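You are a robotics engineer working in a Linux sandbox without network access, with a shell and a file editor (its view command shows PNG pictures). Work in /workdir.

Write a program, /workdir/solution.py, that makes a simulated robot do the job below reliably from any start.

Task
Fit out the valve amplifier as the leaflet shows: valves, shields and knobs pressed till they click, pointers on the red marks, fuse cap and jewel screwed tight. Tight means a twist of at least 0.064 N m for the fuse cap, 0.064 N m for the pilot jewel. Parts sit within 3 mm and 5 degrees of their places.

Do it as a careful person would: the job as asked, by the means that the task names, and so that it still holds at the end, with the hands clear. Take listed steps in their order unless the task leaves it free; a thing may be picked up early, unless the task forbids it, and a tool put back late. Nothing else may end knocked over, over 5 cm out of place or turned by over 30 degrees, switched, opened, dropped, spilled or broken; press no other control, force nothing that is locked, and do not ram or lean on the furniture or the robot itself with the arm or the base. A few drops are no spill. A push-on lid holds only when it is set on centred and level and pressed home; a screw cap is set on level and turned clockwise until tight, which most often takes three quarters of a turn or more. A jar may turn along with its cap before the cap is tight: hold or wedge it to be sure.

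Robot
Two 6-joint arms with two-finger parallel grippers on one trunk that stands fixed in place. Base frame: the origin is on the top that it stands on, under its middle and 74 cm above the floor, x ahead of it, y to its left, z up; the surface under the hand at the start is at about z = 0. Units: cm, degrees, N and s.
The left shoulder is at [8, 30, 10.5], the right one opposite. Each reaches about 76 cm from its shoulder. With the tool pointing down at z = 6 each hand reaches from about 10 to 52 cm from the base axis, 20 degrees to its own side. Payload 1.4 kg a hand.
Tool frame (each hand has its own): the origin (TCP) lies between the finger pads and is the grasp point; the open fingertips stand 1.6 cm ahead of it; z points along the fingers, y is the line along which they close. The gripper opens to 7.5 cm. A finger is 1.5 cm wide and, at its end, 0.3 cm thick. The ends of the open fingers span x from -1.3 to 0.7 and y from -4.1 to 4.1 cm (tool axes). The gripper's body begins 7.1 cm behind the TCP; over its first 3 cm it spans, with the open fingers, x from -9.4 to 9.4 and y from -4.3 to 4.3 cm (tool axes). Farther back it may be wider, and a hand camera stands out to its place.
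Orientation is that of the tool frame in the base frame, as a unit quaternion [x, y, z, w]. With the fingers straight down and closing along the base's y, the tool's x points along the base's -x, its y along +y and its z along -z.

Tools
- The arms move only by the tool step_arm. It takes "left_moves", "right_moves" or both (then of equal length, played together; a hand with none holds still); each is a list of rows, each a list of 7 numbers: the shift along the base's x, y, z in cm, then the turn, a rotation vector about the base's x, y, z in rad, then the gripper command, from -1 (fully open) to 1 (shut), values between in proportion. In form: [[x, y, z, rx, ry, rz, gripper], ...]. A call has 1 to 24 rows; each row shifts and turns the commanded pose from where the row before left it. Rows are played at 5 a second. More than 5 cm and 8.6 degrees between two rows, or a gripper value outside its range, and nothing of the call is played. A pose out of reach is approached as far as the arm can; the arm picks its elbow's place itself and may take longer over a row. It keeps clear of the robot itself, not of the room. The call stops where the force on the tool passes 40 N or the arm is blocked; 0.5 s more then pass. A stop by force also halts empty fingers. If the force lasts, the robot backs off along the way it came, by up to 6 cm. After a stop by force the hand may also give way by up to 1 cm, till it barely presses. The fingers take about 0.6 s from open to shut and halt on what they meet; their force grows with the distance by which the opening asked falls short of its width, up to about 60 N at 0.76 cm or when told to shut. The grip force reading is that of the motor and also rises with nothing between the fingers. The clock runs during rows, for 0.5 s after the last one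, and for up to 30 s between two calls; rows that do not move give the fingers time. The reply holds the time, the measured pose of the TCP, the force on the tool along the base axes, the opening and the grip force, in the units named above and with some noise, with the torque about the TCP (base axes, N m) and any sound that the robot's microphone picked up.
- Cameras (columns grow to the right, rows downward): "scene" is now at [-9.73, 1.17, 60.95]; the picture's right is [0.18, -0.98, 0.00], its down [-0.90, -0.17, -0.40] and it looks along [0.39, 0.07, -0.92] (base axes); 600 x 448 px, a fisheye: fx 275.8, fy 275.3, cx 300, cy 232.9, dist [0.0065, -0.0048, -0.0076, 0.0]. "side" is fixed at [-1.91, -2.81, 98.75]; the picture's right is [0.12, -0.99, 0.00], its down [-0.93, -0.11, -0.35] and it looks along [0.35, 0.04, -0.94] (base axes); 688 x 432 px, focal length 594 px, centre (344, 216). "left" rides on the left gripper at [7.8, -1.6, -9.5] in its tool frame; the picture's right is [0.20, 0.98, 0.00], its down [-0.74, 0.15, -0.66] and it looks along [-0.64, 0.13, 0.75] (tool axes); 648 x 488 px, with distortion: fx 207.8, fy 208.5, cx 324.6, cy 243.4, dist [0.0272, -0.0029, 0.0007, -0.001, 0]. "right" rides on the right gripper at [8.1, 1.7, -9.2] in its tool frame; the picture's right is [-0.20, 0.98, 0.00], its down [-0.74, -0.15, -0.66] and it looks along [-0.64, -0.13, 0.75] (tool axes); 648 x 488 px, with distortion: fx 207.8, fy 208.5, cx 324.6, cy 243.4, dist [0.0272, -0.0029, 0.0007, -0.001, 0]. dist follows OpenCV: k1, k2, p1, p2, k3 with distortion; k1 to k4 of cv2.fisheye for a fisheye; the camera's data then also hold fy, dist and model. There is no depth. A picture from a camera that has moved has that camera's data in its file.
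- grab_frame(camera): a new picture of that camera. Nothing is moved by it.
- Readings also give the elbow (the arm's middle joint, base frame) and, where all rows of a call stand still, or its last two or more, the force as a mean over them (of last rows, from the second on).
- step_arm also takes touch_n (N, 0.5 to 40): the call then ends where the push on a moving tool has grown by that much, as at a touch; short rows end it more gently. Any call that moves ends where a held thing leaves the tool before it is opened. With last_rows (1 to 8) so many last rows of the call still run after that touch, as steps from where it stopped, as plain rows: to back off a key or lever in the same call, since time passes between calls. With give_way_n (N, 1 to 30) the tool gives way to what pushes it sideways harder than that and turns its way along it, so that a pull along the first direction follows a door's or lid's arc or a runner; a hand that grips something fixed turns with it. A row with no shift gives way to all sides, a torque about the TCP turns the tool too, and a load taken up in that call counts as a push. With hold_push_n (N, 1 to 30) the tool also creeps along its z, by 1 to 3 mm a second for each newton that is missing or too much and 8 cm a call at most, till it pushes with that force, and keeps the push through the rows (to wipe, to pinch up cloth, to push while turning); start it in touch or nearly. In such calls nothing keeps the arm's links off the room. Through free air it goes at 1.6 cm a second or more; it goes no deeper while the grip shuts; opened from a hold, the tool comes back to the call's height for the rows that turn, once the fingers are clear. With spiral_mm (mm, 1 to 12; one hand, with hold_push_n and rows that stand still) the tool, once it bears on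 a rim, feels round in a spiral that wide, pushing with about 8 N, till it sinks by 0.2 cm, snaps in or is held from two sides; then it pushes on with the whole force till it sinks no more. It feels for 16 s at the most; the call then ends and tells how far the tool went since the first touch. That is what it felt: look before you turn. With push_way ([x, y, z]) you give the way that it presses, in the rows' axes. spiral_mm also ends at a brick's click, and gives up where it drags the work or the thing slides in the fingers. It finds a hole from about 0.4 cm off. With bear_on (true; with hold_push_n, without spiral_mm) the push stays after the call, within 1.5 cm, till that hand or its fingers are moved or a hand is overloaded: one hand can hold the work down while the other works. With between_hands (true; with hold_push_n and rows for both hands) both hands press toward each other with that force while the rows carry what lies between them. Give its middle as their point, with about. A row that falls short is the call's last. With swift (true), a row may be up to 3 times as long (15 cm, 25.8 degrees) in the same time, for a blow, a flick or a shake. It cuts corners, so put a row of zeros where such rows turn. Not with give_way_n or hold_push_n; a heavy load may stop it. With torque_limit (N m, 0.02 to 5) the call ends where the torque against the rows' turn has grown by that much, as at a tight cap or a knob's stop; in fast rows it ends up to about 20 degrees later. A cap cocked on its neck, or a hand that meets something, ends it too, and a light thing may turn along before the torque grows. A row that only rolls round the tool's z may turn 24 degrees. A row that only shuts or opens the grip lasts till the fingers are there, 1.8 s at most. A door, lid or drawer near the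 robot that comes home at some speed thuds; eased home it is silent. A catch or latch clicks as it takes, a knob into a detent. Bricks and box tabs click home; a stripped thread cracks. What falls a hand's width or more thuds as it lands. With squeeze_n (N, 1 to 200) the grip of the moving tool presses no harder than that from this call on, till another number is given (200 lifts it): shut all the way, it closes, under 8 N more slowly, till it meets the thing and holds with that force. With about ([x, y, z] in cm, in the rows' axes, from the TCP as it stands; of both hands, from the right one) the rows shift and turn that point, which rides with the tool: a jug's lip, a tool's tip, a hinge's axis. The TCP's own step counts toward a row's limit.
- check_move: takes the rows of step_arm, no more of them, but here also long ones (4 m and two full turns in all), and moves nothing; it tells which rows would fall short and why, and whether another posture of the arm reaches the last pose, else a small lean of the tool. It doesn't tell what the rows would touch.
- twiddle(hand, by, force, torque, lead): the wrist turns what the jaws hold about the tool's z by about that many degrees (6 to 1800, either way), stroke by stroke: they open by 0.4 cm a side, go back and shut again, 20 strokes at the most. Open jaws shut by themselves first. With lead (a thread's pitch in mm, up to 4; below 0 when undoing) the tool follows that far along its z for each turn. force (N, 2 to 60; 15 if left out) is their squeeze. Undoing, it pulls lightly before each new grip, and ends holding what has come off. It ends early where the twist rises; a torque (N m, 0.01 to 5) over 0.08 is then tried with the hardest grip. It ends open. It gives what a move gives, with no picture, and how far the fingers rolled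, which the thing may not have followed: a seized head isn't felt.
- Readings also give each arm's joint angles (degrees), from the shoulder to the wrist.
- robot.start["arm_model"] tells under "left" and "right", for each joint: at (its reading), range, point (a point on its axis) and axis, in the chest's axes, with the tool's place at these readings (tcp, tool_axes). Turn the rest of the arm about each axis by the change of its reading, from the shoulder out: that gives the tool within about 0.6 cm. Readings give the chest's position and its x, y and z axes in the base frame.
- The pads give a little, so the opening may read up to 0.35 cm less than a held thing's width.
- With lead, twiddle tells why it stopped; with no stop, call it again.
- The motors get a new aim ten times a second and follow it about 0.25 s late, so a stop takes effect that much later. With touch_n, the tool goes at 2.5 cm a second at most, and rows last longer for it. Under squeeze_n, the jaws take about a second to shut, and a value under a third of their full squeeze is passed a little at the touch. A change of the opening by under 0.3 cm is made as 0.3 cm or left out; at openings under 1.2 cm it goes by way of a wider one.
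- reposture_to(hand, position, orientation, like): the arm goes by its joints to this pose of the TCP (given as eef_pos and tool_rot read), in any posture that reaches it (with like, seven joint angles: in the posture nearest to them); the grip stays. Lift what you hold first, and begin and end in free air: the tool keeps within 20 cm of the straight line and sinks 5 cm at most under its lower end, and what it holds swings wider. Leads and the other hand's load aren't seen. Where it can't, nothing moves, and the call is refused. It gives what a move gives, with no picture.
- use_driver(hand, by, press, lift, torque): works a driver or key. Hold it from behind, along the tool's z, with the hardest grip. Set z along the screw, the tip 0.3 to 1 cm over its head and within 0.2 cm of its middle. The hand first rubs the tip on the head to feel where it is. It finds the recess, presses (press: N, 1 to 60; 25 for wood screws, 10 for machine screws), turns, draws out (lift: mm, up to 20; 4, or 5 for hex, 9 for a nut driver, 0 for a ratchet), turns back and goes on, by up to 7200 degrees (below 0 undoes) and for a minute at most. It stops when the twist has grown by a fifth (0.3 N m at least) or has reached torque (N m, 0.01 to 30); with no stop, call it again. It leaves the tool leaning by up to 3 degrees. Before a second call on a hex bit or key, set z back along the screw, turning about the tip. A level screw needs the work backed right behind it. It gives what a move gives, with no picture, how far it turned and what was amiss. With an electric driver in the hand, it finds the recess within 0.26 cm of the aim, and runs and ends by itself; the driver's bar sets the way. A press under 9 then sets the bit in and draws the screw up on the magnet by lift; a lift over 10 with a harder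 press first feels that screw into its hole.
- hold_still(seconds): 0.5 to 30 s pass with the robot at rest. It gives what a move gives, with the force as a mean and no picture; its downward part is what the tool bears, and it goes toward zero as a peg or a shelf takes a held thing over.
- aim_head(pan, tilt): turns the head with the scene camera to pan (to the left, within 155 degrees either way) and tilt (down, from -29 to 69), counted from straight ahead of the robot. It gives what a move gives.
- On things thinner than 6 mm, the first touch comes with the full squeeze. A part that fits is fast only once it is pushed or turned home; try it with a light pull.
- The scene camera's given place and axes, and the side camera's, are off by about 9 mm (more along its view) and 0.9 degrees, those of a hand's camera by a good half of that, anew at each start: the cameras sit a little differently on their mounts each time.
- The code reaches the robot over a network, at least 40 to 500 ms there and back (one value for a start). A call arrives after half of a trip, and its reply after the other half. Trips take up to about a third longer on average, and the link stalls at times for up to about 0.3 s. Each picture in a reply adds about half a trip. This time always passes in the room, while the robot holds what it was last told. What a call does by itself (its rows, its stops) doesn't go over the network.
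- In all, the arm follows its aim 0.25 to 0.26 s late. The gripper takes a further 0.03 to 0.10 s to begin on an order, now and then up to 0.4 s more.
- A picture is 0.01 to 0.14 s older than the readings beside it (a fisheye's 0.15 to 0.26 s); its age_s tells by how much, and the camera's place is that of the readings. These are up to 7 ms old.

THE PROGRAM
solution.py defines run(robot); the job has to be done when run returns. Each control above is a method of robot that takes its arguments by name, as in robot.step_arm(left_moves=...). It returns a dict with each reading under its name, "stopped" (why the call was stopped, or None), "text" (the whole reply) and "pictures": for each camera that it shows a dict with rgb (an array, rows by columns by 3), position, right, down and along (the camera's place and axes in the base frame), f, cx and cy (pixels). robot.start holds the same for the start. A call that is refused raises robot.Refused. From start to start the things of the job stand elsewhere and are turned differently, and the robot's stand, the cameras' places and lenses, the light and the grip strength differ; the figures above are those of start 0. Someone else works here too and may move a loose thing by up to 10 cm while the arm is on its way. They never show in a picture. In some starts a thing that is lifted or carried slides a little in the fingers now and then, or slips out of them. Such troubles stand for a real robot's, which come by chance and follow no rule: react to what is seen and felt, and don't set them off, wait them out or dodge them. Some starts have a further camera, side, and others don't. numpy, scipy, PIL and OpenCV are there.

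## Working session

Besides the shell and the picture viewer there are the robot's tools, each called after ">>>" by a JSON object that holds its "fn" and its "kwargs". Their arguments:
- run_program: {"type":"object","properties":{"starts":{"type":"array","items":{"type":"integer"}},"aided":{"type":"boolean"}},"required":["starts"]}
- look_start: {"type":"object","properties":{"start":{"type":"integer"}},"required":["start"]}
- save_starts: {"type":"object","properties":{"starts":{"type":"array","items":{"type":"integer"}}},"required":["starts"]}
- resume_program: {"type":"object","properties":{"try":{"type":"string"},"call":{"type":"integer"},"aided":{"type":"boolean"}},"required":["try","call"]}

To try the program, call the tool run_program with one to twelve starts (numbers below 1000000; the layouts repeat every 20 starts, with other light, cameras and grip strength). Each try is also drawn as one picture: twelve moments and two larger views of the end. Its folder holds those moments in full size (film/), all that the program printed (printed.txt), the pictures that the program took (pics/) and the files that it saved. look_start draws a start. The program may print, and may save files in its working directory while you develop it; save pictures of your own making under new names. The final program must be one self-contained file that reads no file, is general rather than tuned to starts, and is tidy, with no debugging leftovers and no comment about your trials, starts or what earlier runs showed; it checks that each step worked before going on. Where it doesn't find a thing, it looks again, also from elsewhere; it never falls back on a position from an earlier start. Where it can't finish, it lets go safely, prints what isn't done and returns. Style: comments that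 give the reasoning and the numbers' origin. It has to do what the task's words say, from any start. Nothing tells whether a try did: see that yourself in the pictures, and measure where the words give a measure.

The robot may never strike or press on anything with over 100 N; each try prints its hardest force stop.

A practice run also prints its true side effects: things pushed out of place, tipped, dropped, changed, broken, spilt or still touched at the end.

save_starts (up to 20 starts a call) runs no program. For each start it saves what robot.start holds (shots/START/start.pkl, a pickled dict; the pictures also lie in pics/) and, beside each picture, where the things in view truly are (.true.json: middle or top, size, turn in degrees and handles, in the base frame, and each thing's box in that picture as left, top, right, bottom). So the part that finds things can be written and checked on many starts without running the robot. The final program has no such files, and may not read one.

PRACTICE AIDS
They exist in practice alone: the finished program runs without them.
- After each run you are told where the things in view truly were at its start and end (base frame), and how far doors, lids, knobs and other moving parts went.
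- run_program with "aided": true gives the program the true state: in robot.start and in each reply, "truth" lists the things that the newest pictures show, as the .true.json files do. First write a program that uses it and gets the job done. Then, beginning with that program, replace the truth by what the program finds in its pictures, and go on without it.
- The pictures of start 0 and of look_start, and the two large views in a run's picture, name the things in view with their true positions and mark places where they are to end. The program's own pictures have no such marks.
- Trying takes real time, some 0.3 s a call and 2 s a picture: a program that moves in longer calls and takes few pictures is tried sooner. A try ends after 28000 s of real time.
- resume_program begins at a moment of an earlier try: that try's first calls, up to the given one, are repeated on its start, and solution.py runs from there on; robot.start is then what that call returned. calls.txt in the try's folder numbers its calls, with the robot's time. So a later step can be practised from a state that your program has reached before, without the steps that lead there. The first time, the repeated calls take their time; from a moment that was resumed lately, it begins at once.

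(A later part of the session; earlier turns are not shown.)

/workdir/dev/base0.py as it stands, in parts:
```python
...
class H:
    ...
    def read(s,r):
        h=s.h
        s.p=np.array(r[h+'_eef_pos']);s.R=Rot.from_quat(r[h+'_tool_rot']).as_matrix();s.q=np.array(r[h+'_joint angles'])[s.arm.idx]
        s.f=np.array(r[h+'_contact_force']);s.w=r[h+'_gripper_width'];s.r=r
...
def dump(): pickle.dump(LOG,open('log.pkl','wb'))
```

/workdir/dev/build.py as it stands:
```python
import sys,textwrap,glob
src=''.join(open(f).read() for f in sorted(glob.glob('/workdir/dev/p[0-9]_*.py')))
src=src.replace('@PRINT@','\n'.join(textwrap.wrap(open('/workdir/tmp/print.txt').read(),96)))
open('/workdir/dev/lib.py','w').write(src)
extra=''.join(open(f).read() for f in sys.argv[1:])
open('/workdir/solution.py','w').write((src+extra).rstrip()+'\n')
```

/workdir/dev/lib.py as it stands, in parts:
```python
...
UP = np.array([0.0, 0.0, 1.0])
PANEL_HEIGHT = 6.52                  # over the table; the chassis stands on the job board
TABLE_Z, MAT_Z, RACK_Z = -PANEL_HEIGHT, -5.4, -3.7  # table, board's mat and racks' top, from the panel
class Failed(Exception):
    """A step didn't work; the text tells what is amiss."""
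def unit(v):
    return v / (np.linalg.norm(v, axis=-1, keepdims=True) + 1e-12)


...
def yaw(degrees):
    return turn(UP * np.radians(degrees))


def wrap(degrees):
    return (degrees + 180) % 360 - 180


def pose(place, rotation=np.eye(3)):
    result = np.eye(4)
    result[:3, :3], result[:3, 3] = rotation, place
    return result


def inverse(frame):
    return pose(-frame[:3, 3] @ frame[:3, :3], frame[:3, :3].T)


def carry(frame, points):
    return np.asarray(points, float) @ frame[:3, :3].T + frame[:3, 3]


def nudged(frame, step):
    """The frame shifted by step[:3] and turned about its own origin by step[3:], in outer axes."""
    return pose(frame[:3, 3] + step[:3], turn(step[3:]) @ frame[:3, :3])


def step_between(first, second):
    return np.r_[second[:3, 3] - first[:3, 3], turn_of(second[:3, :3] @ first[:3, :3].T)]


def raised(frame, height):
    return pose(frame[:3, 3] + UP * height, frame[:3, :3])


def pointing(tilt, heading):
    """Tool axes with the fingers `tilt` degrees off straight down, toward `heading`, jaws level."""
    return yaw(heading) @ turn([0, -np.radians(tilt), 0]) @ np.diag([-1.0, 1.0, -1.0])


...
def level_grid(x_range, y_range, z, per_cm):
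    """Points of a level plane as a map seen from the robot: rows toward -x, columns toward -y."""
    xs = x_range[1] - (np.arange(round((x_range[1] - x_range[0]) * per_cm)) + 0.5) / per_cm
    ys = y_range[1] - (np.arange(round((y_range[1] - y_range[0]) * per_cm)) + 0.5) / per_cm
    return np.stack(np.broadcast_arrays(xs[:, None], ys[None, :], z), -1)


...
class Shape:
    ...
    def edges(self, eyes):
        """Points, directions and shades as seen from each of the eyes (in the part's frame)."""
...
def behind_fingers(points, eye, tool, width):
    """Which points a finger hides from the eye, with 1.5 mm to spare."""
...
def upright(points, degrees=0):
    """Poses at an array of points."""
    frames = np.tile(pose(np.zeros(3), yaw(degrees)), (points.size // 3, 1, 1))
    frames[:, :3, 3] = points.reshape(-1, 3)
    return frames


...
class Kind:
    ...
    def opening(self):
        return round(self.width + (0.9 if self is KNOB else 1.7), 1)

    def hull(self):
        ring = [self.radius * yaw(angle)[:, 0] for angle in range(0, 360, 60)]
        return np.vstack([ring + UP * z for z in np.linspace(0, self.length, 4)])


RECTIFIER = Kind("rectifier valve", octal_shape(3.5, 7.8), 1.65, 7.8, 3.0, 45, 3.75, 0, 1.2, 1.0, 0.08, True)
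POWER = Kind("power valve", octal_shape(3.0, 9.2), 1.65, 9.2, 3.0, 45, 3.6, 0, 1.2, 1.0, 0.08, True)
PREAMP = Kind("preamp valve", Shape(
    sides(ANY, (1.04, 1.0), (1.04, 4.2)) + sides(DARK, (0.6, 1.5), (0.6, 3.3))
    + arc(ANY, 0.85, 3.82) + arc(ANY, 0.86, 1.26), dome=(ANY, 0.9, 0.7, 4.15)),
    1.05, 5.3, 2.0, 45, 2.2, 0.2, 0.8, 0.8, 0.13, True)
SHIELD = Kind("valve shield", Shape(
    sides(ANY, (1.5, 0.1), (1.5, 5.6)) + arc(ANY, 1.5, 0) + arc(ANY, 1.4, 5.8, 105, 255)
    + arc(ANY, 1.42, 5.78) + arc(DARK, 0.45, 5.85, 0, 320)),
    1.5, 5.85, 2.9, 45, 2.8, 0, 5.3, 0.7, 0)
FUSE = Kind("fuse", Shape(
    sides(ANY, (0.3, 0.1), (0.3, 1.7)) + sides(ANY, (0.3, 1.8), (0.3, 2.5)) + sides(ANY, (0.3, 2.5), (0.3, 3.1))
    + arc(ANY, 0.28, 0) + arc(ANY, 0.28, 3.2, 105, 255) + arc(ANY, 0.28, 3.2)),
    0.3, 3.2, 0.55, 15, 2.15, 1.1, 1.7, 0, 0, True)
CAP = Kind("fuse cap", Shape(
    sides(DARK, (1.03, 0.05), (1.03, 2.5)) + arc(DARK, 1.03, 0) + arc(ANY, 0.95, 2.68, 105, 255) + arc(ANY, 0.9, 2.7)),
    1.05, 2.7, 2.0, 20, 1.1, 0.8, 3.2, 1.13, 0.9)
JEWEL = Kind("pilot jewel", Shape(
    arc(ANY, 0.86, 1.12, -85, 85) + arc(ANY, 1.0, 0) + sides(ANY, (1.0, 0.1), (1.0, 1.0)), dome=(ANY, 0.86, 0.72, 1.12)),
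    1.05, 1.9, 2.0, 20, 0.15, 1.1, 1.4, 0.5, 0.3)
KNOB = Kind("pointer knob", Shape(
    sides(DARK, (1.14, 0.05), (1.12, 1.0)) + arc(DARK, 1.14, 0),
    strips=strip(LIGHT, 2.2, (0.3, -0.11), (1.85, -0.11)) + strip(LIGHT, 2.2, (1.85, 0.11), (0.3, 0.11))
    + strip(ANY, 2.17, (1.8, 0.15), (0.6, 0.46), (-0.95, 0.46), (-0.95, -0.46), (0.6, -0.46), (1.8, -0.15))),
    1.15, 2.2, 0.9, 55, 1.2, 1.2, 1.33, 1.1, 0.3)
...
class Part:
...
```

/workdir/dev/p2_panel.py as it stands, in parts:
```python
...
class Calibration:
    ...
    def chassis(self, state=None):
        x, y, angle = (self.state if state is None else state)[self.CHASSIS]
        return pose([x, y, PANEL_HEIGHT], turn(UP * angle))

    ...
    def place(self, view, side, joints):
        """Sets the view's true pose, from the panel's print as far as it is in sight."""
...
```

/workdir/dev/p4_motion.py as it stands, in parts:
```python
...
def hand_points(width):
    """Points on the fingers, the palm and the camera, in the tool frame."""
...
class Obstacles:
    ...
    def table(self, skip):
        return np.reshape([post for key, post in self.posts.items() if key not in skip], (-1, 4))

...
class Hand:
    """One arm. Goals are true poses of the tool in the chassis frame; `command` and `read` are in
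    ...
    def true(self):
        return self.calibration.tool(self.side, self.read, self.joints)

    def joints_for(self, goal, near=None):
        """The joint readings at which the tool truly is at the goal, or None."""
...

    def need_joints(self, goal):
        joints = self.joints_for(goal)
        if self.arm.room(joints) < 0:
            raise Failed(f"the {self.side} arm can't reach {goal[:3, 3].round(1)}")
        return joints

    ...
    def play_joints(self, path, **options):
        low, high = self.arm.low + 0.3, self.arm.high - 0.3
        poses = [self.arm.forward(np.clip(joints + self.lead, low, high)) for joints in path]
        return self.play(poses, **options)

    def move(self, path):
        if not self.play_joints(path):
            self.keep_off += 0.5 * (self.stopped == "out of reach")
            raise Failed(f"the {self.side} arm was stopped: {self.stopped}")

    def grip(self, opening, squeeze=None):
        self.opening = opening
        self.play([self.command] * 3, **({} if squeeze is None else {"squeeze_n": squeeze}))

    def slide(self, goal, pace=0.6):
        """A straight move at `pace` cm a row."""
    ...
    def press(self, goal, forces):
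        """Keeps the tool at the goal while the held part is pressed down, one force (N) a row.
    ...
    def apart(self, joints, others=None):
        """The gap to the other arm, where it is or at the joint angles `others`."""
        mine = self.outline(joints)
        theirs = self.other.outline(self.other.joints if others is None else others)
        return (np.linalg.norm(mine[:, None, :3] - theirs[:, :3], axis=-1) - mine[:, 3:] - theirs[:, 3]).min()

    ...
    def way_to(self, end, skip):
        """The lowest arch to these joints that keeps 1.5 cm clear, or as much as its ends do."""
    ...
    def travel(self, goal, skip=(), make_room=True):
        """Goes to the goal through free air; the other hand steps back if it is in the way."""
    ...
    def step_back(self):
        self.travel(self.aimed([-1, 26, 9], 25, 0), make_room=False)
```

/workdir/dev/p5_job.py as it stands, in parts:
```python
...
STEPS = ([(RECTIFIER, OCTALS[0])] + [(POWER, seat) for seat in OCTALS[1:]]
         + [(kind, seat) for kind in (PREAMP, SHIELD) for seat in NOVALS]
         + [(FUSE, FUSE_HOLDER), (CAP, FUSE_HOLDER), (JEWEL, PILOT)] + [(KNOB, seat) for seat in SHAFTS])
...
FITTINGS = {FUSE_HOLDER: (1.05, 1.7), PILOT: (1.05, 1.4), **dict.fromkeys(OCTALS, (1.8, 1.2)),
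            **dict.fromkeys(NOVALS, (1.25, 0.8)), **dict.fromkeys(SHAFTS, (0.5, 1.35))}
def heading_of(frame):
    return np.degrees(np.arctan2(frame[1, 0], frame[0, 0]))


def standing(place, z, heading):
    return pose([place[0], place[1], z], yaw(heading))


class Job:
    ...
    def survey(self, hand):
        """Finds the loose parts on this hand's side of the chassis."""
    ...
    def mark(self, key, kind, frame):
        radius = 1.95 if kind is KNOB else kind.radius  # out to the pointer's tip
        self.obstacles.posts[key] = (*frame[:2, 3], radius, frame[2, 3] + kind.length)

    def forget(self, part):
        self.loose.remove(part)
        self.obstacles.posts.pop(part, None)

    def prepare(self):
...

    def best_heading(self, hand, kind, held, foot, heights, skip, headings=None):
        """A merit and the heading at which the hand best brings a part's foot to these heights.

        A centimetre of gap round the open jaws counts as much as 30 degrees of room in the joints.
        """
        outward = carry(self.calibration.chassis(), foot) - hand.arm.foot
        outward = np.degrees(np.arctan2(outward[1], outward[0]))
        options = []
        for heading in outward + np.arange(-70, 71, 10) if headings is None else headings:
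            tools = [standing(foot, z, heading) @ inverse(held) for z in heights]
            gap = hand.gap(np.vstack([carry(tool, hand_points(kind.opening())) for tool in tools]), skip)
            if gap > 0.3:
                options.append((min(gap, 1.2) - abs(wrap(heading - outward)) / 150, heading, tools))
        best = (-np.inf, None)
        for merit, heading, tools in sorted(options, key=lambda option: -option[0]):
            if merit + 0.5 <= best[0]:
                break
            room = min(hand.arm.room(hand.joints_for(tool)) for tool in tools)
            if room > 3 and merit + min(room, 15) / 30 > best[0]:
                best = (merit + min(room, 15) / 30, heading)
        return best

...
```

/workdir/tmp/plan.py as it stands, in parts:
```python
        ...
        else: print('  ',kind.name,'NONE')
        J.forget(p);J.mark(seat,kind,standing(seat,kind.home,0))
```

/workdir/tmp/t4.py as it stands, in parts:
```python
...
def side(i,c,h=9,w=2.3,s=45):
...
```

```bash
cd /workdir; python3 - <<'E'
s=open('dev/p5_job.py').read()
a=s.index("    def best_heading(");
s=s[:a]+'''    def jaw_gap(self, hand, kind, tools, ground, skip):
        """The gap round the open jaws at these poses; the ground under the part doesn't count."""
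        points = np.vstack([carry(tool, hand_points(kind.opening())) for tool in tools])
        points[:, 2] = np.maximum(points[:, 2], ground + 1.2)
        return hand.gap(points, skip)

    def best_heading(self, hand, kind, held, foot, heights, skip, headings=None):
        """A merit and the heading at which the hand best brings a part's foot to these heights.

        A centimetre of gap round the open jaws counts as much as 30 degrees of room in the joints.
        """
        outward = hand.outward(foot)
        options = []
        for heading in outward + np.arange(-70, 71, 10) if headings is None else headings:
            tools = [standing(foot, z, heading) @ inverse(held) for z in heights]
            gap = self.jaw_gap(hand, kind, tools, min(heights), skip)
            if gap > 0.3:
                options.append((min(gap, 1.2) - abs(wrap(heading - outward)) / 150, heading, tools))
        best = (-np.inf, None)
        for merit, heading, tools in sorted(options, key=lambda option: -option[0]):
            if merit + 0.5 <= best[0]:
                break
            room = min(hand.arm.room(hand.joints_for(tool)) for tool in tools)
            if room > 3 and merit + min(room, 15) / 30 > best[0]:
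                best = (merit + min(room, 15) / 30, heading)
        return best

    def heading_to_take(self, hand, part, tilt):
        kind, foot = part.kind, part.frame[:3, 3]
        headings = [heading_of(part.frame)] if kind is KNOB else None  # a knob is taken by its bar
        return self.best_heading(hand, kind, inverse(kind.grip(tilt)), foot, foot[2] + np.array([0, 3]), [part], headings)

    def heading_to_set(self, hand, kind, held, seat):
        heights = (kind.home, kind.rim + 1.5)
        return self.best_heading(hand, kind, held, [*seat, 0], heights, [seat], [0] if kind is KNOB else None)

    def spot_to_park(self, hand, part, held):
        """A merit, and a pose to set the part down at from where a fresh grip can take it."""
        kind, best = part.kind, (-np.inf, None)
        for spot in [np.array([-6.5, y, 0]) for y in (-12.5, -9.5, 9.5, 12.5)] + self.spots:
            if self.obstacles.gap(spot + kind.hull() + UP * 2, [part]) > 1.5:
                heights = spot[2] + np.array([0, 2])
                again, heading = self.best_heading(hand, kind, inverse(kind.grip(25)), spot, heights, [part])
                if again > best[0]:
                    merit = min(again, self.best_heading(hand, kind, held, spot, heights, [part], [heading])[0])
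                    best = max(best, (merit, standing(spot, spot[2], heading)), key=lambda option: option[0])
        return best

    def plan(self, part, seat):
        """The hand and the tilt that serve best both to take the part and to fit it, else to
        take it and to park it where it is easier to get at."""
        kind, best = part.kind, (-np.inf, None)
        hands = [hand for hand in self.hands if part.frame[1, 3] * hand.sign > -16]
        for parking, tilts in ((False, range(0, 50, 5)), (True, range(-20, 30, 10))):
            for hand, tilt in itertools.product(hands, tilts):
                held, toll = inverse(kind.grip(tilt)), abs(tilt) / 80  # a steep grip is the surer one
                merit = self.heading_to_take(hand, part, tilt)[0]
                if merit - toll > best[0]:
                    onward = self.spot_to_park(hand, part, held) if parking else self.heading_to_set(hand, kind, held, seat)
                    best = max(best, (min(merit, onward[0]) - toll, (hand, tilt)), key=lambda option: option[0])
            if best[1]:
                return best[1]
        raise Failed(f"no hand can get at the {kind.name}")

    def screwing_arc(self, hand, kind, seat):
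        """The least tilt that leaves the hand a stroke of 60 degrees or more, and its headings."""
        headings = hand.outward([*seat, 0]) + np.arange(75, -76, -7.5)  # clockwise
        for tilt in (10, 15, 20, 25, 30, 35):
            tools = [standing(seat, kind.home, heading) @ kind.grip(tilt) for heading in headings]
            free = [self.jaw_gap(hand, kind, [tool], 0, [seat]) > 0.8 and hand.arm.room(hand.joints_for(tool)) > 4
                    for tool in tools]
            arcs = [headings[first:first + 9] for first in range(len(headings) - 8) if all(free[first:first + 9])]
            if arcs:
                return tilt, arcs[len(arcs) // 2]
        raise Failed(f"there is no room to turn the {kind.name}")

    # ----- seeing a part from close by -----

    def hiding(self, floor, skip):
        def hide(points, view):
            eye = view.frame[:3, 3]
            hidden = (points[..., 2] < floor) | self.obstacles.hide(points, eye, skip)
            for tool, width in view.fingers:
                hidden |= behind_fingers(points, eye, tool, width)
            return hidden
        return hide

    def sight(self, views, kind, expected, reach, hide):
        """The pose of a part standing within `reach` cm of the expected one, and its score."""
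        x, y, z = expected[:3, 3]
        grid = level_grid((x - reach, x + reach), (y - reach, y + reach), z, 10)
        turns = heading_of(expected) + (np.arange(-18, 19, 6) if kind is KNOB else np.zeros(1))
        frames = np.vstack([upright(grid, degrees) for degrees in turns])
        found = frames[sum(kind.shape.score(view, frames, hide, 1.0) for view in views).argmax()]
        cover = np.diag([0.4, 0.4, 0.25, 0.01, 0.01, 0.1 if kind is KNOB else 0.001]) ** 2
        found = kind.shape.fit(views, found, found, cover, hide)
        score = np.mean([kind.shape.score(view, found[None], hide)[0] for view in views])
        return standing(found[:2, 3], found[2, 3], heading_of(found)), score

    def watch(self, holder, tools, seat):
        """Brings the other hand's camera to where it sees the held part best from the side.

        Its own fingers point 40 degrees past the part, so that they hide neither it nor the print.
        """
        watcher, frame = holder.other, tools[0] @ holder.held
        target, shape = frame[:3, 3], holder.part.kind.shape
        own_way = unit((target - (tools[0] @ self.calibration.seat(holder.side))[:3, 3]) * [1, 1, 0])
        options = []
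        for bearing, distance, height in itertools.product(range(20, 111, 15), (19, 23, 27), (11, 14, 17)):
            way = yaw(-watcher.sign * bearing)[:, 0]
            eye = target * [1, 1, 0] - way * distance + UP * height
            points = carry(frame, shape.edges(carry(inverse(frame), [eye]))[0][0])
            hidden = self.obstacles.hide(points, eye, [seat]) | behind_fingers(points, eye, tools[0], holder.width)
            merit = 1 - hidden.mean() + 0.5 * abs(np.cross(way, own_way)[2]) - np.hypot(distance, height) / 50
            axes = pointing(30, -watcher.sign * (bearing - 40))
            options.append((merit, pose(eye - axes @ self.calibration.seat(watcher.side)[:3, 3], axes)))
        watcher.opening = 1.5
        holder_joints = [holder.joints] + [holder.need_joints(tool) for tool in tools]
        for _, goal in sorted(options, key=lambda option: -option[0]):
            if watcher.gap(carry(goal, hand_points(1.5))) > 2:
                joints = watcher.joints_for(goal)
                if watcher.arm.room(joints) > 3 and min(watcher.apart(joints, others) for others in holder_joints) > 3:
                    path = watcher.way_to(joints, ())
                    if path:
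                        return watcher.move(path)
        raise Failed(f"the {watcher.side} hand finds no place to watch from")

    def measure(self, hand, seat, floor=0.0, search=False):
        """Where the held part truly is, by both cameras; corrects the pose that the hand holds it in.

        The pads fix it across the jaws; along them it may have slid, or swung about the pads.
        """
        kind, views = hand.part.kind, [hand.other.look(), hand.look()]
        tool, hide = hand.true(), self.hiding(floor, [seat])
        found = expected = tool @ hand.held
        pads = carry(tool, [0, 0, kind.ahead])
        forward, across = expected[:3, 0], tool[:3, 1]
        slopes = np.array([[*forward, 0, 0, 0], [*expected[:3, 2], 0, 0, 0],
                           [*np.cross(across, expected[:3, 3] - pads), *across]])
        if search:
            slips = itertools.product(np.arange(-0.75, 0.8, 0.15), np.arange(-1.5, 0.8, 0.15), np.arange(-0.3, 0.31, 0.06))
            slips = np.array(list(slips))
            frames = np.array([nudged(expected, step) for step in slips @ slopes])
            scores = sum(kind.shape.score(view, frames, hide, 1.0) for view in views)
            found = frames[(scores - 0.1 * np.linalg.norm(slips * [1, 1, 4], axis=1)).argmax()]
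        cover = slopes.T @ np.diag([0.3, 0.3, 0.04]) ** 2 @ slopes + np.diag([0.12] * 3 + [0.012] * 3) ** 2
        found = kind.shape.fit(views, found, found, cover, hide)
        self.debug("measure", views, kind, found, hide, expected)
        hand.held = inverse(tool) @ found
        return found

    def debug(self, *args):
        pass

    # ----- handling -----

    def take(self, kind, seat):
        """Picks up a part of this kind; gives the hand that holds it."""
        for _ in range(6):
            parts = [part for part in self.loose if part.kind is kind]
            if not parts:
                self.search_for(kind)
                continue
            part = min(parts, key=lambda part: abs(part.frame[1, 3]))  # the inner ones are in the way of the others
            hand, tilt = self.plan(part, seat)
            heading = self.heading_to_take(hand, part, tilt)[1]
            if self.grasp(hand, part, tilt, heading):
                return hand
        raise Failed(f"the {kind.name} couldn't be picked up")

    def search_for(self, kind):
        for hand in self.hands:
            self.survey(hand)
            if any(part.kind is kind for part in self.loose):
                return
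        raise Failed(f"no {kind.name} is in sight")

    def grasp(self, hand, part, tilt, heading):
        """Looks at the part from just above it, takes it and lifts it. False if it isn't there."""
        kind = part.kind
        hide = self.hiding(RACK_Z if kind.racked else -np.inf, [part])

        def tool(rise):
            own = heading_of(part.frame) if kind is KNOB else heading
            return standing(part.frame[:2, 3], part.frame[2, 3] + rise, own) @ kind.grip(tilt)

        over = kind.length - kind.tips
        hand.opening = kind.opening()
        hand.travel(tool(over + 2.2))
        for rise, reach in ((over + 0.6, 1.5), (0, 0.6)):
            views = [hand.look()]
            found, score = self.sight(views, kind, part.frame, reach, hide)
            self.debug("sight", views, kind, found, hide, part.frame)
            if score < 0.3:
                self.survey(hand)
                return False
            part.frame = found
            self.mark(part, kind, found)
            if rise:
                hand.settle(tool(rise), 0.12, tries=3)
        hand.slide(tool(0))
        hand.grip(0, kind.squeeze)
        if abs(hand.width - kind.width) > 0.35:
            hand.grip(kind.opening())
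            hand.slide(tool(over + 1.5))
            return False
        hand.held = inverse(hand.true()) @ standing(part.frame[:2, 3], part.frame[2, 3], heading_of(tool(0) @ inverse(kind.grip(tilt))))
        hand.held[1, 3] = 0
        hand.part = part
        self.debug("grasped", [hand.look()], kind, hand.true() @ hand.held, hide, part.frame)
        self.forget(part)
        if not kind.racked and part.frame[2, 3] < RACK_Z:
            self.spots.append(part.frame[:3, 3])
        hand.slide(tool(3))
        return True

    def let_go(self, hand, key):
        """Opens the jaws and lifts them off the part, which then counts as standing there."""
        kind, tool = hand.part.kind, hand.true()
        frame = tool @ hand.held
        self.mark(key, kind, frame)
        hand.grip(kind.opening())
        hand.part = hand.held = None
        hand.slide(raised(tool, kind.length - kind.tips + 1.2))
        return frame

    def park(self, hand):
        part = hand.part
        spot = self.spot_to_park(hand, part, hand.held)[1]
        if spot is None:
            raise Failed(f"there is no room to set the {part.kind.name} down")
        hand.travel(raised(spot, 3) @ inverse(hand.held))
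        hand.settle(raised(spot, 0.8) @ inverse(hand.held), 0.2, tries=2)
        hand.slide(raised(spot, -0.5) @ inverse(hand.held), 0.3)  # deep enough for the heights' errors
        self.let_go(hand, part)
        part.frame = spot
        self.loose.append(part)
        self.mark(part, part.kind, spot)

    def set_on(self, hand, seat, heading):
        """Lowers the held part into its seat as far as it goes without a push; gives its height."""
        kind = hand.part.kind

        def tool(z):
            return standing(seat, z, heading) @ inverse(hand.held)

        hand.travel(tool(kind.rim + 1.8))
        self.watch(hand, [tool(kind.rim + 0.3), tool(kind.rest)], seat)
        self.measure(hand, seat, search=True)
        for _ in range(4):
            for _ in range(4):
                hand.settle(tool(kind.rim + 0.25), 0.06, tries=3)
                if np.linalg.norm(self.measure(hand, seat)[:2, 3] - seat) < 0.1:
                    break
            hand.slide(tool(kind.rest - 0.6), 0.4)
            foot = self.measure(hand, seat, FITTINGS[seat][1] * (kind.radius < FITTINGS[seat][0]))[:3, 3]
            if np.linalg.norm(foot[:2] - seat) < 0.22 and foot[2] < kind.rest + 0.3:
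                return foot[2]
            hand.slide(tool(kind.rim + 1.2))
        raise Failed(f"the {kind.name} doesn't go into its seat")

    def press_home(self, hand, seat, heading):
        """Pushes harder step by step until the click, short of the robot's own stop at 40 N."""
        def tool():
            return standing(seat, (hand.true() @ hand.held)[2, 3], heading) @ inverse(hand.held)

        hand.sounds.clear()
        for newtons in range(8, 39, 3):
            pressed = hand.press(tool(), [newtons - 1.5, newtons])
            self.debug("press", hand, newtons, seat)
            if hand.sounds or not pressed:
                break
        hand.press(tool(), np.linspace(newtons * pressed, 0, 4)[1:])
        return bool(hand.sounds)

    def check(self, hand, kind, seat):
        """Looks at a fitted part with both cameras; gives its pose."""
        views = [hand.other.look(), hand.look()]
        hide = self.hiding(FITTINGS[seat][1] * (kind.radius < FITTINGS[seat][0]), [seat])
        found, score = self.sight(views, kind, standing(seat, kind.home, 0), 0.3, hide)
        self.debug("check", views, kind, found, hide, standing(seat, kind.home, 0))
        return found

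    def fit(self, kind, seat):
        for _ in range(3):
            hand = self.take(kind, seat)
            heading = self.heading_to_set(hand, kind, hand.held, seat)[1]
            if heading is not None:
                break
            self.park(hand)
        else:
            raise Failed(f"the {kind.name} can't be brought to its seat")
        self.set_on(hand, seat, heading)
        if kind not in (FUSE, CAP, JEWEL):
            self.press_home(hand, seat, heading)
        self.let_go(hand, seat)
        self.check(hand, kind, seat)
        if kind in (CAP, JEWEL):
            self.tighten(kind, seat)


'''
open('dev/p5_job.py','w').write(s)
s=open('dev/p4_motion.py').read()
s=s.replace('''    def need_joints(self, goal):''','''    def outward(self, place):
        """The heading from the arm's foot to a place."""
        way = place - carry(inverse(self.calibration.chassis()), self.arm.foot)
        return np.degrees(np.arctan2(way[1], way[0]))

    def need_joints(self, goal):''')
open('dev/p4_motion.py','w').write(s)
E
cat > dev/dbg.py <<'E'


import pickle, traceback, time
np.set_printoptions(precision=2,suppress=True,linewidth=200)
OUT=open('out.txt','w');LOG=[]
KINDS={'rectifier valve':RECTIFIER,'power valve':POWER,'preamp valve':PREAMP,'valve shield':SHIELD,'mains fuse':FUSE,'fuse cap':CAP,'pilot jewel':JEWEL,'pointer knob':KNOB}
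NOM={'rectifier valve':[(2,24.5)],'power valve':[(8.5,24.5),(8.5,31)],'preamp valve':[(9,-23.5-5*k) for k in range(3)],'valve shield':[(1.5,-21.5-6.2*k) for k in range(3)]}
class D: clock=0;truth=None;T=None;n=0;last={};job=None;reply=None
def P(*a): print('%5.0f'%D.clock,*a,file=OUT,flush=True)
def true_chassis(truth):
    t=truth[0];c=np.array(t['centre'][:2]);a=t['yaw']+90;num=den=0
    for t in truth[1:]:
        if t['name'] not in NOM: continue
        p=(np.array(t['centre'][:2])-c)@yaw(a)[:2,:2];n=min(map(np.array,NOM[t['name']]),key=lambda n:np.linalg.norm(n-p))
        num+=n[0]*p[1]-n[1]*p[0];den+=n@n
    return pose([*c,PANEL_HEIGHT],yaw(a+np.degrees(num/(den or 1))))
def things(truth):
    out=[]
    for t in truth or []:
        if t['name'] in KINDS:
            k=KINDS[t['name']];p=carry(inverse(D.T),t['centre'])-UP*k.length/2;a=wrap(t['yaw']+90-heading_of(D.T))
            if k is KNOB: p=p-yaw(a)[:,0]*.4
            out.append((k,p,a,t['tilt']))
    return out
def nearest(kind,p):
    c=[t for t in things(D.truth) if t[0] is kind]
    return min(c,key=lambda t:np.linalg.norm(t[1]-p)) if c else None
class Spy:
    def __init__(s,r): s.r=r;s.start=r.start;s.Refused=r.Refused
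    def __getattr__(s,n):
        def f(**k):
            r=getattr(s.r,n)(**k);D.n+=1;D.clock=r.get('clock',D.clock)
            if n=='grab_frame': D.truth=r.get('truth');D.pic=k['camera']
            else: D.reply=r
            x=[l for l in r['text'].splitlines() if not l.startswith(('left_','right_','clock','chest','head','left joints','right joints'))]
            if (x or r['stopped']) and n!='grab_frame': P('   !',D.n,n,r['stopped'],x)
            return r
        return f
_look=Hand.look
def look(self):
    v=_look(self);v.n=D.n;v.side=self.side
    LOG.append(dict(what='view',n=D.n,side=self.side,given=v.given,frame=v.frame,marks=v.marks,fingers=v.fingers,truth=[(k.name,p,a,t) for k,p,a,t in things(D.truth)] if D.T is not None else None,posts=D.job.obstacles.table(()),clock=D.clock))
    return v
Hand.look=look
_settle=Hand.settle
def settle(self,goal,within,tries=4):
    n=D.n;_settle(self,goal,within,tries);P('    settle x%d'%(D.n-n),step_between(goal,self.true())[:3],'lead',self.lead)
Hand.settle=settle
def debug(self,tag,*a):
    if tag=='press':
        h,n,seat=a;P('    press',n,(h.true()@h.held)[:3,3]-[*seat,0],h.force,h.width,h.sounds);return
    views,kind,found,hide,expected=a
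    sc=[kind.shape.score(v,found[None],hide)[0] for v in views];t=nearest(kind,found[:3,3]) if D.T is not None else None
    P('  ',tag,D.n,'marks',[v.marks for v in views],'score',np.array(sc),'at',found[:3,3],'moved',found[:3,3]-expected[:3,3],'tilt %.1f'%np.degrees(np.arccos(min(found[2,2],1))),'yaw %.1f'%heading_of(found),
      *(('| err',found[:3,3]-t[1],'tilt',t[3],'yaw %.1f'%t[2]) if t else ()))
    LOG.append(dict(what=tag,views=[v.n for v in views],kind=kind.name,found=found,expected=expected,truth=t and t[1:],hands=[(h.side,h.true(),h.held,h.width) for h in self.hands]))
Job.debug=debug
_plan=Job.plan
def plan(self,part,seat):
    r=_plan(self,part,seat);P(' plan',r[0].side,r[1],part.frame[:3,3]);return r
Job.plan=plan
def begin(robot):
    if 'truth' in robot.start: D.T=true_chassis(robot.start['truth'])
    D.job=Job(Spy(robot));return D.job
def finish():
    pickle.dump(LOG,open('log.pkl','wb'))
E
cat > dev/x1.py <<'E'


def find_parts(views,sign):
    D.job.robot.grab_frame(camera='scene');seen=things(D.truth)
    for l in LOG[-3:]:
        for n,p,a,t in l['truth']:
            k=[k for k in KINDS.values() if k.name==n][0]
            if not any(np.linalg.norm(p-s[1])<1 for s in seen): seen.append((k,p,a,t))
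    LOG.append(dict(what='survey',views=[v.n for v in views],truth=[(k.name,p,a,t) for k,p,a,t in seen]))
    P('survey',[v.marks for v in views],len(seen))
    return [Part(k,standing(p,p[2],a)) for k,p,a,t in seen if p[1]*sign>16]
def tighten(self,kind,seat):
    hand=self.hands[seat[1]<0];hand.other.step_back();tilt,heads=self.screwing_arc(hand,kind,seat);P('arc',tilt,heads[0],heads[-1])
    def tool(z,h): return standing(seat,z,h)@kind.grip(tilt)
    hand.opening=kind.opening();over=kind.length-kind.tips
    hand.travel(tool(kind.rest+over+2,heads[0]));v=hand.look();t=nearest(kind,np.array([*seat,0]));P('before',t[1:]);z=t[1][2]
    hand.settle(tool(z+over+.6,heads[0]),.1);hand.look();hand.slide(tool(z,heads[0]))
    mode=D.mode;sq=15;hits=0
    for k in range(22):
        hand.grip(0,sq);push=.4 if k<3 and mode%2 else 0
        path=[hand.need_joints(tool(z-push,h)) for h in heads];m=[]
        if mode<2:
            for i in range(1,9,2): hand.play_joints(path[i:i+2]);m.append(hand.moment[2])
        else:
            hand.play_joints(path[1:],torque_limit=.1);m.append(hand.moment[2])
        stop=hand.stopped;f=hand.force;w=hand.width;hd=heading_of(hand.true()@inverse(kind.grip(tilt)))
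        hand.grip(kind.opening());v=hand.look();t=nearest(kind,np.array([*seat,0]))
        P('stroke',k,'sq',sq,'mz',np.array(m),'F',f,'w',w,'left %.1f'%(hd-heads[-1]),stop,'truth',t and t[1:])
        if not t or t[3]>20: break
        if k and abs(wrap(t[2]-ya))<25: hits+=1;sq=min(60,sq+12)
        ya=t[2];z=t[1][2]
        if hits>(2 if mode%2 else 4) or any('crack' in s for s in hand.sounds): break
        hand.move([hand.need_joints(tool(z,h)) for h in heads[::-1] if h>=hd-4]+[hand.need_joints(tool(z,heads[0]))])
    hand.slide(raised(hand.true(),over+1.5));self.mark(seat,kind,standing(seat,z,0))
Job.tighten=tighten
def run(robot):
    try:
        job=begin(robot);job.prepare();code=int(round(robot.start['head pan, tilt'][1]*10));D.mode=code%4;late=code//4%3>0;P('mode',D.mode,'late',late)
        for i,(kind,seat) in enumerate(STEPS):
            if late and i<9:
                if kind is not PREAMP: job.mark(seat,kind,standing(seat,kind.home,0))
                continue
            P('==',kind.name,seat,'call',D.n)
            try: job.fit(kind,seat)
            except Failed as e:
                P('FAILED',e)
                for h in job.hands:
                    if h.part: h.slide(raised(h.true(),1));job.park(h)
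        for h in job.hands: h.step_back()
    except Exception: P(traceback.format_exc())
    finally: finish()
E
python3 dev/build.py dev/dbg.py dev/x1.py; python3 tmp/plan.py 5 7 8| grep -E "start|knob|jewel"; python3 - <<'E'
import pickle
for s in range(20):
    c=int(round(pickle.load(open(f'/workdir/shots/{s}/start.pkl','rb'))['head pan, tilt'][1]*10));print(s,c%4,c//4%3>0,end=' | ')
E
```

```text
start 5
  pilot jewel      left  20 [  1.4 -68.1] [  1.5 -75.9] 0.4s
  pointer knob     right  0 [ 0.9 35. ] [-inf None] 0.1s
  pointer knob     right 20 [  1.3 -50. ] [1.1 0. ] 0.1s
  pointer knob     right  0 [ 1.5 15. ] [-inf None] 0.2s
start 7
  pilot jewel      left  15 [  1.4 -52.9] [  1.5 -82.2] 0.3s
  pointer knob     right 10 [ 1.3 35. ] [-inf None] 0.2s
  pointer knob     right 25 [  1.2 -50. ] [1.3 0. ] 0.1s
0 2 True | 1 0 False | 2 2 True | 3 0 False | 4 0 True | 5 1 True | 6 3 True | 7 0 True | 8 1 True | 9 3 True | 10 3 True | 11 1 True | 12 0 True | 13 0 True | 14 2 True | 15 2 False | 16 1 True | 17 0 True | 18 2 False | 19 2 False | Traceback (most recent call last):
  File "/workdir/tmp/plan.py", line 14, in <module>
    t0=time.time();r=J.plan(p,seat)
                     ~~~~~~^^^^^^^^
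  File "/workdir/dev/lib.py", line 1165, in plan
    raise Failed(f"no hand can get at the {kind.name}")
lib.Failed: no hand can get at the pointer knob
```

```bash
cd /workdir; sed -i 's/        J.forget(p);J.mark(seat,kind,standing(seat,kind.home,0))/        J.forget(p);J.mark(seat,kind,standing(seat,kind.home,0));J.spots+=[p.frame[:3,3]]*(not kind.racked)/' tmp/plan.py; python3 tmp/plan.py 5 7 8| grep -E "start|knob"
```

```text
start 5
  pointer knob     right  0 [ 0.9 35. ] [-inf None] 0.3s
  pointer knob     right 20 [  1.3 -50. ] [1.1 0. ] 0.1s
  pointer knob     right  0 [ 1.5 15. ] [-inf None] 0.9s
start 7
  pointer knob     right 10 [ 1.3 35. ] [-inf None] 0.7s
  pointer knob     right 25 [  1.2 -50. ] [1.3 0. ] 0.1s
  pointer knob     right -10 [ 1.6 15. ] [-inf None] 0.7s
start 8
  pointer knob     right  0 [ 0.9 35. ] [-inf None] 0.3s
  pointer knob     right 20 [  1.4 -50. ] [1.1 0. ] 0.1s
  pointer knob     right 20 [ 1. 15.] [1.1 0. ] 0.1s
```

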